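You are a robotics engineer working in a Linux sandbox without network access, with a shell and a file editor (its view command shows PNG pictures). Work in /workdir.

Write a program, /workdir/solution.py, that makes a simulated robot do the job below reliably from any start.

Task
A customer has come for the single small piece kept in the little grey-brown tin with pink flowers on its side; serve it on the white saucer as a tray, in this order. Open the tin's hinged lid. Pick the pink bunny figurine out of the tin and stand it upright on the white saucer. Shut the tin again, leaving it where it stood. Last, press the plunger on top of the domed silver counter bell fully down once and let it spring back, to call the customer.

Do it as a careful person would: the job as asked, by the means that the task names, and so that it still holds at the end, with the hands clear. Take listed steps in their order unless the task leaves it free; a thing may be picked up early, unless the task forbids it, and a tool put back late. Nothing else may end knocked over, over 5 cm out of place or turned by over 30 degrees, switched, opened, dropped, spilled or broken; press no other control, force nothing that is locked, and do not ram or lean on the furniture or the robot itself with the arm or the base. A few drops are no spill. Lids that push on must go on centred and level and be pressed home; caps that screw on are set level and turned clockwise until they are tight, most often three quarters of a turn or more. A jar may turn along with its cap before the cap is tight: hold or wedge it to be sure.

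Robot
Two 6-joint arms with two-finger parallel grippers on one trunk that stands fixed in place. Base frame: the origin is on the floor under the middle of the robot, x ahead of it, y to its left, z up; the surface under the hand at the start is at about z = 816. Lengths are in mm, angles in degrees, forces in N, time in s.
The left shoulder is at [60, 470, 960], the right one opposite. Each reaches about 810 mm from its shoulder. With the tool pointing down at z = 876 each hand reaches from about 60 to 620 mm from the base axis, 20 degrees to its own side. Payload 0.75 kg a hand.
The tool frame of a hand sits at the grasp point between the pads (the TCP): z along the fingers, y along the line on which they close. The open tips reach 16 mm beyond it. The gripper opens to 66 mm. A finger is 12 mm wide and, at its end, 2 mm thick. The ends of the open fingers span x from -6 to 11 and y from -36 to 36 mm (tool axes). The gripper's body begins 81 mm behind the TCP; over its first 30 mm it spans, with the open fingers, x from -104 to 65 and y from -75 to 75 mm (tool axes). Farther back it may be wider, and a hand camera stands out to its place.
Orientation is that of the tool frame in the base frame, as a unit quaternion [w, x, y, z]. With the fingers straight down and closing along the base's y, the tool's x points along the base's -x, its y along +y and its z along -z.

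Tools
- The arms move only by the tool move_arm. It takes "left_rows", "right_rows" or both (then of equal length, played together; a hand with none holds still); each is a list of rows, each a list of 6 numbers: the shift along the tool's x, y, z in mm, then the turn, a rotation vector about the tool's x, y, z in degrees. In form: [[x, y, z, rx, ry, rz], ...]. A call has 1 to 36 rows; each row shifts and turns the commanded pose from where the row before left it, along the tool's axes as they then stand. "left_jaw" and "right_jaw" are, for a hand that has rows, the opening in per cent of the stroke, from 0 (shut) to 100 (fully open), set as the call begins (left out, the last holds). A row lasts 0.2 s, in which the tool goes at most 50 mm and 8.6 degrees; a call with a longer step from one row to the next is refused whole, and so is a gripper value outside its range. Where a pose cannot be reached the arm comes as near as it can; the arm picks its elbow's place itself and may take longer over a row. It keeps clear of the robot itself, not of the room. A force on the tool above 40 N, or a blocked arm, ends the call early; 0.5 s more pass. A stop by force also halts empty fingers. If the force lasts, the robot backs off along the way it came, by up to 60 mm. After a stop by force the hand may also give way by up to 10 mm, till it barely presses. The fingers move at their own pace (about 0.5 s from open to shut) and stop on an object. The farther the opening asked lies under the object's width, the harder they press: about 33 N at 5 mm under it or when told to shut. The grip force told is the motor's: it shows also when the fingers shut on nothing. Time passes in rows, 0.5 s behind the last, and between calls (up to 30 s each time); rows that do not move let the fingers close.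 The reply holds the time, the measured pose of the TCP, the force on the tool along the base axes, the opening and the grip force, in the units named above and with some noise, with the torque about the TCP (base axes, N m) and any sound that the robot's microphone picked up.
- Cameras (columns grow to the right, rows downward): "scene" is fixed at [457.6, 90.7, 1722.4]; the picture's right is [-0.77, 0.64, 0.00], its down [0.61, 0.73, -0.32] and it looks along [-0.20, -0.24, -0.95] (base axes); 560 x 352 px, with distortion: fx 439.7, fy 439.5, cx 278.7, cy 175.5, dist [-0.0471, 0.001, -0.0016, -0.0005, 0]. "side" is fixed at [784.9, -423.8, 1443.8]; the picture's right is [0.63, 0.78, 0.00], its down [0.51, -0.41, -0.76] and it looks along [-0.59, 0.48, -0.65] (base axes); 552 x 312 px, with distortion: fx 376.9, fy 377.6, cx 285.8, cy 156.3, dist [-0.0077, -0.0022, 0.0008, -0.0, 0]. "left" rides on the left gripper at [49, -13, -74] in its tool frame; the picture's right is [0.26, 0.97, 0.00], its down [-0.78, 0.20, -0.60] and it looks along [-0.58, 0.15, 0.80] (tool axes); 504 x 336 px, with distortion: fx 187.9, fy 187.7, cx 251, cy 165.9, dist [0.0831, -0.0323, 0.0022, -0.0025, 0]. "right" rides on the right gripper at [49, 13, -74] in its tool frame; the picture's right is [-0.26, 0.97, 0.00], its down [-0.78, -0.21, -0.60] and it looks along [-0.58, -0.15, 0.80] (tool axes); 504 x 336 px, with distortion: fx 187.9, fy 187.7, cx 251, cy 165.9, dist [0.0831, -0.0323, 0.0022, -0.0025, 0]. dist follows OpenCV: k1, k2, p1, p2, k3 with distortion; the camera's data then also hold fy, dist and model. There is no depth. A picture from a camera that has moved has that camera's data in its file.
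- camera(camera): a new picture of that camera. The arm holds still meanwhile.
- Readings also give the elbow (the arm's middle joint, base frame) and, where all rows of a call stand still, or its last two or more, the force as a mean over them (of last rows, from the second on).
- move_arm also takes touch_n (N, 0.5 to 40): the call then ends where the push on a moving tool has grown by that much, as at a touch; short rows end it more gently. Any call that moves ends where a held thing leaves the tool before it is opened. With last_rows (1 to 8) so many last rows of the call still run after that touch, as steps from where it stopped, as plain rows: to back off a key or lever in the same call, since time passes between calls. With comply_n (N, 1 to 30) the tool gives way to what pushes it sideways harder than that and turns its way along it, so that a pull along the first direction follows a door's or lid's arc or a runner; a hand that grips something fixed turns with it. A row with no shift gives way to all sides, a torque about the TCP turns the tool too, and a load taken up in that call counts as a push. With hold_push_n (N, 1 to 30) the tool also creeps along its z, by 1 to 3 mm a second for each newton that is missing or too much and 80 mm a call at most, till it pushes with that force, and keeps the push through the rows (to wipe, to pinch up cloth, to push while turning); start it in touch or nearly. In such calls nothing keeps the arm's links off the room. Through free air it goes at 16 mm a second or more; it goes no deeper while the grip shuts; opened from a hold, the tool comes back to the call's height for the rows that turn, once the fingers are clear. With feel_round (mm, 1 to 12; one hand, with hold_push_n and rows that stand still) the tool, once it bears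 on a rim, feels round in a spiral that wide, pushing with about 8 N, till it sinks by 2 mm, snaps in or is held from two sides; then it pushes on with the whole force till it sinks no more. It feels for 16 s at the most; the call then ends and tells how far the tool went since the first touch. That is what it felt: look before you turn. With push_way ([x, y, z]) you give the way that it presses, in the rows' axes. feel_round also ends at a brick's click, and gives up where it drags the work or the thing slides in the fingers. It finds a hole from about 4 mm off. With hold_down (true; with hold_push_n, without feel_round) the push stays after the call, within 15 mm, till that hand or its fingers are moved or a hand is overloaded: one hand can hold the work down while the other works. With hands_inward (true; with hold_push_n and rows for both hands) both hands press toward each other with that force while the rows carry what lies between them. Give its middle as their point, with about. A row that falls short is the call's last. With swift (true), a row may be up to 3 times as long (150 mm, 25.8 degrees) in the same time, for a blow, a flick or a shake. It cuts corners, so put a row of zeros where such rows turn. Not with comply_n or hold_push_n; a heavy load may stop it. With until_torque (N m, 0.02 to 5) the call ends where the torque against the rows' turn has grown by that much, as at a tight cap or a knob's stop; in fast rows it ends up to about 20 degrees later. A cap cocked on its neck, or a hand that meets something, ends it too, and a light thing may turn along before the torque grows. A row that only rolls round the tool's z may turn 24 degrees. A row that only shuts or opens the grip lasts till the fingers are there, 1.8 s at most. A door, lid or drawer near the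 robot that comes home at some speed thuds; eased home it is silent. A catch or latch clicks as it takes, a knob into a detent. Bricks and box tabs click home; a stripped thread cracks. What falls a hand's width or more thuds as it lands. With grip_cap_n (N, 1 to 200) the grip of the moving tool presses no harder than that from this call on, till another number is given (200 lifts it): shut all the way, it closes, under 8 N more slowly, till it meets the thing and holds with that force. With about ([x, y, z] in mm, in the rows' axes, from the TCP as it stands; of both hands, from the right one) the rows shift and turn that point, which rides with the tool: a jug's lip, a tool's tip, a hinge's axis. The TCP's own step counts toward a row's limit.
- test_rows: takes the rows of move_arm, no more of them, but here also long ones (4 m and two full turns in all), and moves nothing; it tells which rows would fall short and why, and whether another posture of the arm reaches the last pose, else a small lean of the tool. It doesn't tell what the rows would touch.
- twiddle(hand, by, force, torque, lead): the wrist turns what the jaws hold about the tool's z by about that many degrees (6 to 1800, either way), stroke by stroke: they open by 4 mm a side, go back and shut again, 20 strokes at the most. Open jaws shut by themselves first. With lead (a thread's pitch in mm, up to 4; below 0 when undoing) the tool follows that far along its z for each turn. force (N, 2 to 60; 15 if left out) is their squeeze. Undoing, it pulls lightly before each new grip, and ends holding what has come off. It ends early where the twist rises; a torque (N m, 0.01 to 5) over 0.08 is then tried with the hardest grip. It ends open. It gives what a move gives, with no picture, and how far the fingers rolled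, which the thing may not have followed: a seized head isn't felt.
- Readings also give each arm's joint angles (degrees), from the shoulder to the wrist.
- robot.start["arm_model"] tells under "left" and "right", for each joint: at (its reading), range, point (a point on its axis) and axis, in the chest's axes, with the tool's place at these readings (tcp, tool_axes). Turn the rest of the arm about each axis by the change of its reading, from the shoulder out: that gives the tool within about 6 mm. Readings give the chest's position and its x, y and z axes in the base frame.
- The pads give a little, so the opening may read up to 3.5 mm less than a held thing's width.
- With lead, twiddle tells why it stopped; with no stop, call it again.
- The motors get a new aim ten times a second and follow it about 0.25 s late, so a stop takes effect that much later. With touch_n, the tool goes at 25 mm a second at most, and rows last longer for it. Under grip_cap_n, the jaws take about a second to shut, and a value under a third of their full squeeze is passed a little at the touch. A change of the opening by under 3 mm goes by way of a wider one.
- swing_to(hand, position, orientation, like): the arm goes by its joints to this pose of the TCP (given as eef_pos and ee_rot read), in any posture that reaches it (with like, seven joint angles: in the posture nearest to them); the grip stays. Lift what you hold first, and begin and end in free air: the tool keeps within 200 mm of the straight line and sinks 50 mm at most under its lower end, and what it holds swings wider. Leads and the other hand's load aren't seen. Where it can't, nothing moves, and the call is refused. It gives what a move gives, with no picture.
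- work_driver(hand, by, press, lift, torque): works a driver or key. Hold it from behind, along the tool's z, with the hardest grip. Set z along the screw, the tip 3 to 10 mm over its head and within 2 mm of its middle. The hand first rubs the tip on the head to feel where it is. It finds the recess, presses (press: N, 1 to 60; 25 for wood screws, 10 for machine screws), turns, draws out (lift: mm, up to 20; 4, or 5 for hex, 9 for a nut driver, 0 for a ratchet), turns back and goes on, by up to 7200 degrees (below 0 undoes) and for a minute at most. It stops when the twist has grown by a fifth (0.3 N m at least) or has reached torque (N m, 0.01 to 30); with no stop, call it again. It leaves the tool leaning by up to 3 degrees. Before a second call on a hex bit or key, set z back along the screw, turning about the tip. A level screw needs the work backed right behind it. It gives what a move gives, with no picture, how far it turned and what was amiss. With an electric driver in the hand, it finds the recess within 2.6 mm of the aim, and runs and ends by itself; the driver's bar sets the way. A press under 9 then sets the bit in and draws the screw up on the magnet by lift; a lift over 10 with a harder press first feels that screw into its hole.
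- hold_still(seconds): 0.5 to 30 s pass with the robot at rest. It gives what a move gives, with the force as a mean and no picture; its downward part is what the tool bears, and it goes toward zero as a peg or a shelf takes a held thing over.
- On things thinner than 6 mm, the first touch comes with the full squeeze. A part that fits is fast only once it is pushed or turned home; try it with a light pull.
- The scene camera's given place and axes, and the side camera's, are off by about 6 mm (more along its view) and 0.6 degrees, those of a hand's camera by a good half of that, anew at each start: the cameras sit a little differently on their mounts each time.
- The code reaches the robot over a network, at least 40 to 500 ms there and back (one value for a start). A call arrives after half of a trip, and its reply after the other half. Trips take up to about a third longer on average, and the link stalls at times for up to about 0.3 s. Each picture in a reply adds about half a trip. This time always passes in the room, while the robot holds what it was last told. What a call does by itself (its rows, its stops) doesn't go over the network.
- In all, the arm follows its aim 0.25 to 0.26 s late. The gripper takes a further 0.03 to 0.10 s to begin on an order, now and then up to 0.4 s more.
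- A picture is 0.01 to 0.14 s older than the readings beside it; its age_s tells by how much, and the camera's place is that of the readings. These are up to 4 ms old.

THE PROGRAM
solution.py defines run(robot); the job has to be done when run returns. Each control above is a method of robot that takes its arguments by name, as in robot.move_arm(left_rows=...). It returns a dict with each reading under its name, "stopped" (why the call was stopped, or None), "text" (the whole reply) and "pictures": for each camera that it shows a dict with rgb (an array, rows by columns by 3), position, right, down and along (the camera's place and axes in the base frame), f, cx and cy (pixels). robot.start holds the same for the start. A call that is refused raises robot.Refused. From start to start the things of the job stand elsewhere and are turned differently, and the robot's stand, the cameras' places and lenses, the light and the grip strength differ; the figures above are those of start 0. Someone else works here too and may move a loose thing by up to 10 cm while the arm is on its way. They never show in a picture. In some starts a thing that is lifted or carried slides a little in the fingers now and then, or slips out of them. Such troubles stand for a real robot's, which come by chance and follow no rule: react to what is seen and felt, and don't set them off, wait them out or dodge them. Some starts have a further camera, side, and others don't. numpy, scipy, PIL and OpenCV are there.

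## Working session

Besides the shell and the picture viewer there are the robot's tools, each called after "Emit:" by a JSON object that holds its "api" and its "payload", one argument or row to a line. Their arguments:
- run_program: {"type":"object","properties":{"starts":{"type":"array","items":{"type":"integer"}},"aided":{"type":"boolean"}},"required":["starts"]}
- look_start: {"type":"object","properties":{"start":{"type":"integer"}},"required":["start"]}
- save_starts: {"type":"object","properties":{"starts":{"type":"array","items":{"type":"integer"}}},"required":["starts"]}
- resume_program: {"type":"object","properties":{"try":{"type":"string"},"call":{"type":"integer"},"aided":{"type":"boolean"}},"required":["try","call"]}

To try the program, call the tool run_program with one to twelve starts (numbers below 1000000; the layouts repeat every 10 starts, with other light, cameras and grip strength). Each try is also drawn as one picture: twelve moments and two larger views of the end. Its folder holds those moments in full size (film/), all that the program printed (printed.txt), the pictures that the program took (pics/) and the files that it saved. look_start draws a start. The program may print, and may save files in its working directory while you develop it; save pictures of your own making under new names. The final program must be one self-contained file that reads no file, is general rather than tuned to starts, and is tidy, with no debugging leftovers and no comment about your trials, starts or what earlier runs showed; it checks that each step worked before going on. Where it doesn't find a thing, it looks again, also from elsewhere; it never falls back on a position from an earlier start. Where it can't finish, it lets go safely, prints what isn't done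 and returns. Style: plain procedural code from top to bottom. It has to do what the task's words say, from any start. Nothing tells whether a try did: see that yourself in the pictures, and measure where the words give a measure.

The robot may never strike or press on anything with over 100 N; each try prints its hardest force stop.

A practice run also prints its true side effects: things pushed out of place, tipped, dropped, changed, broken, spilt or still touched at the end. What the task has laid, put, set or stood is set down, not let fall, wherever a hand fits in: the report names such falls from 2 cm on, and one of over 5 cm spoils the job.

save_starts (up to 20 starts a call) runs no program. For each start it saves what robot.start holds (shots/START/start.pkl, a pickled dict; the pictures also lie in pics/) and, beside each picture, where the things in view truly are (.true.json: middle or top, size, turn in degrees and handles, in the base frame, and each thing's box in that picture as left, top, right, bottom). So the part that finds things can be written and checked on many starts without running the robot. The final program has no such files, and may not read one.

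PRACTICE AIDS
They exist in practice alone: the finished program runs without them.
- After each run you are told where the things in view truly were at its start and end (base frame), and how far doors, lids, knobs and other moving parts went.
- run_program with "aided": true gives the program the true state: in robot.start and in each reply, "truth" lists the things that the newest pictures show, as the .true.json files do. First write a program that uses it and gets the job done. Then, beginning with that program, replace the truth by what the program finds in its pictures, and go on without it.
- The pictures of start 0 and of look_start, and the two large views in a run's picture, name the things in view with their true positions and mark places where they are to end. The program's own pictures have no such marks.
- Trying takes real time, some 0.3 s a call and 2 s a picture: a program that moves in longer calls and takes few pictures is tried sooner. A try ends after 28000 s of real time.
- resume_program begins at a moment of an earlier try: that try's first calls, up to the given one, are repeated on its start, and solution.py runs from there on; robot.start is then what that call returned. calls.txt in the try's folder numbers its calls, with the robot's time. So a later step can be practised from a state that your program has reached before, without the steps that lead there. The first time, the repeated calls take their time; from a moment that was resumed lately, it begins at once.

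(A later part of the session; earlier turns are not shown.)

View /workdir/viz/b.png

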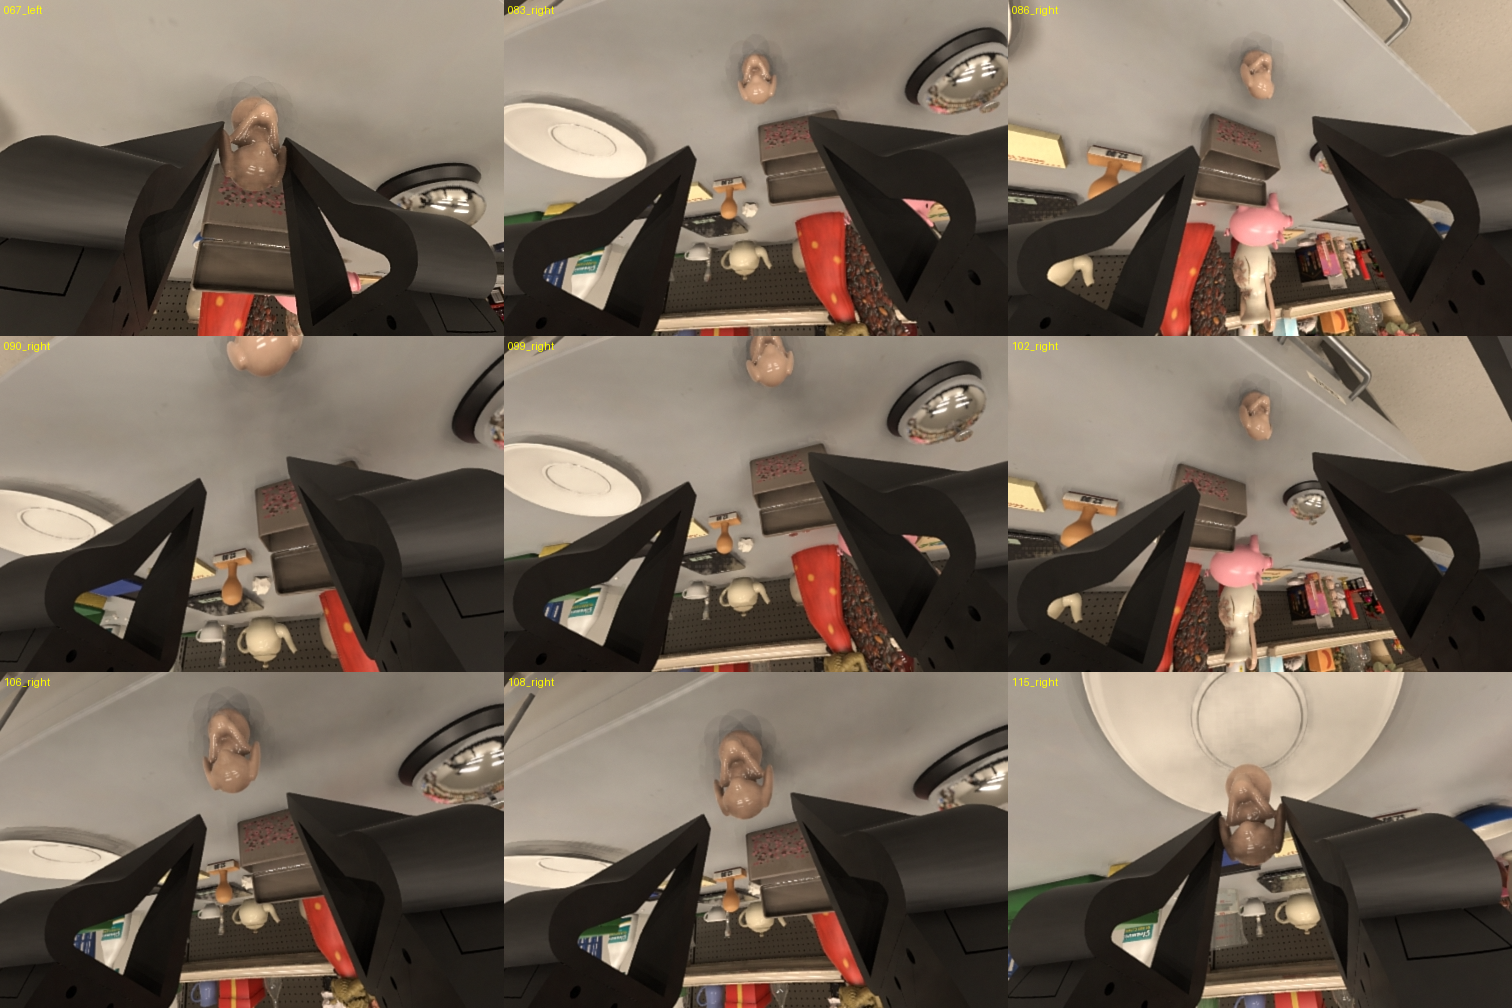

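```bash
cd /workdir && cmp solution.py runs/046_start419/solution.py && echo same; grep -nE "^import|^from" solution.py; grep -nEi "\bopen\(|pickle|truth|DEV|debug|start [0-9]" solution.py; cat runs/046_start41*/printed.txt
```

```text
same
2:import cv2
3:import numpy as np
4:from scipy.spatial.transform import Rotation
Trouble: the bunny is not as it was.
Trouble: the bunny slipped out of the fingers.
```

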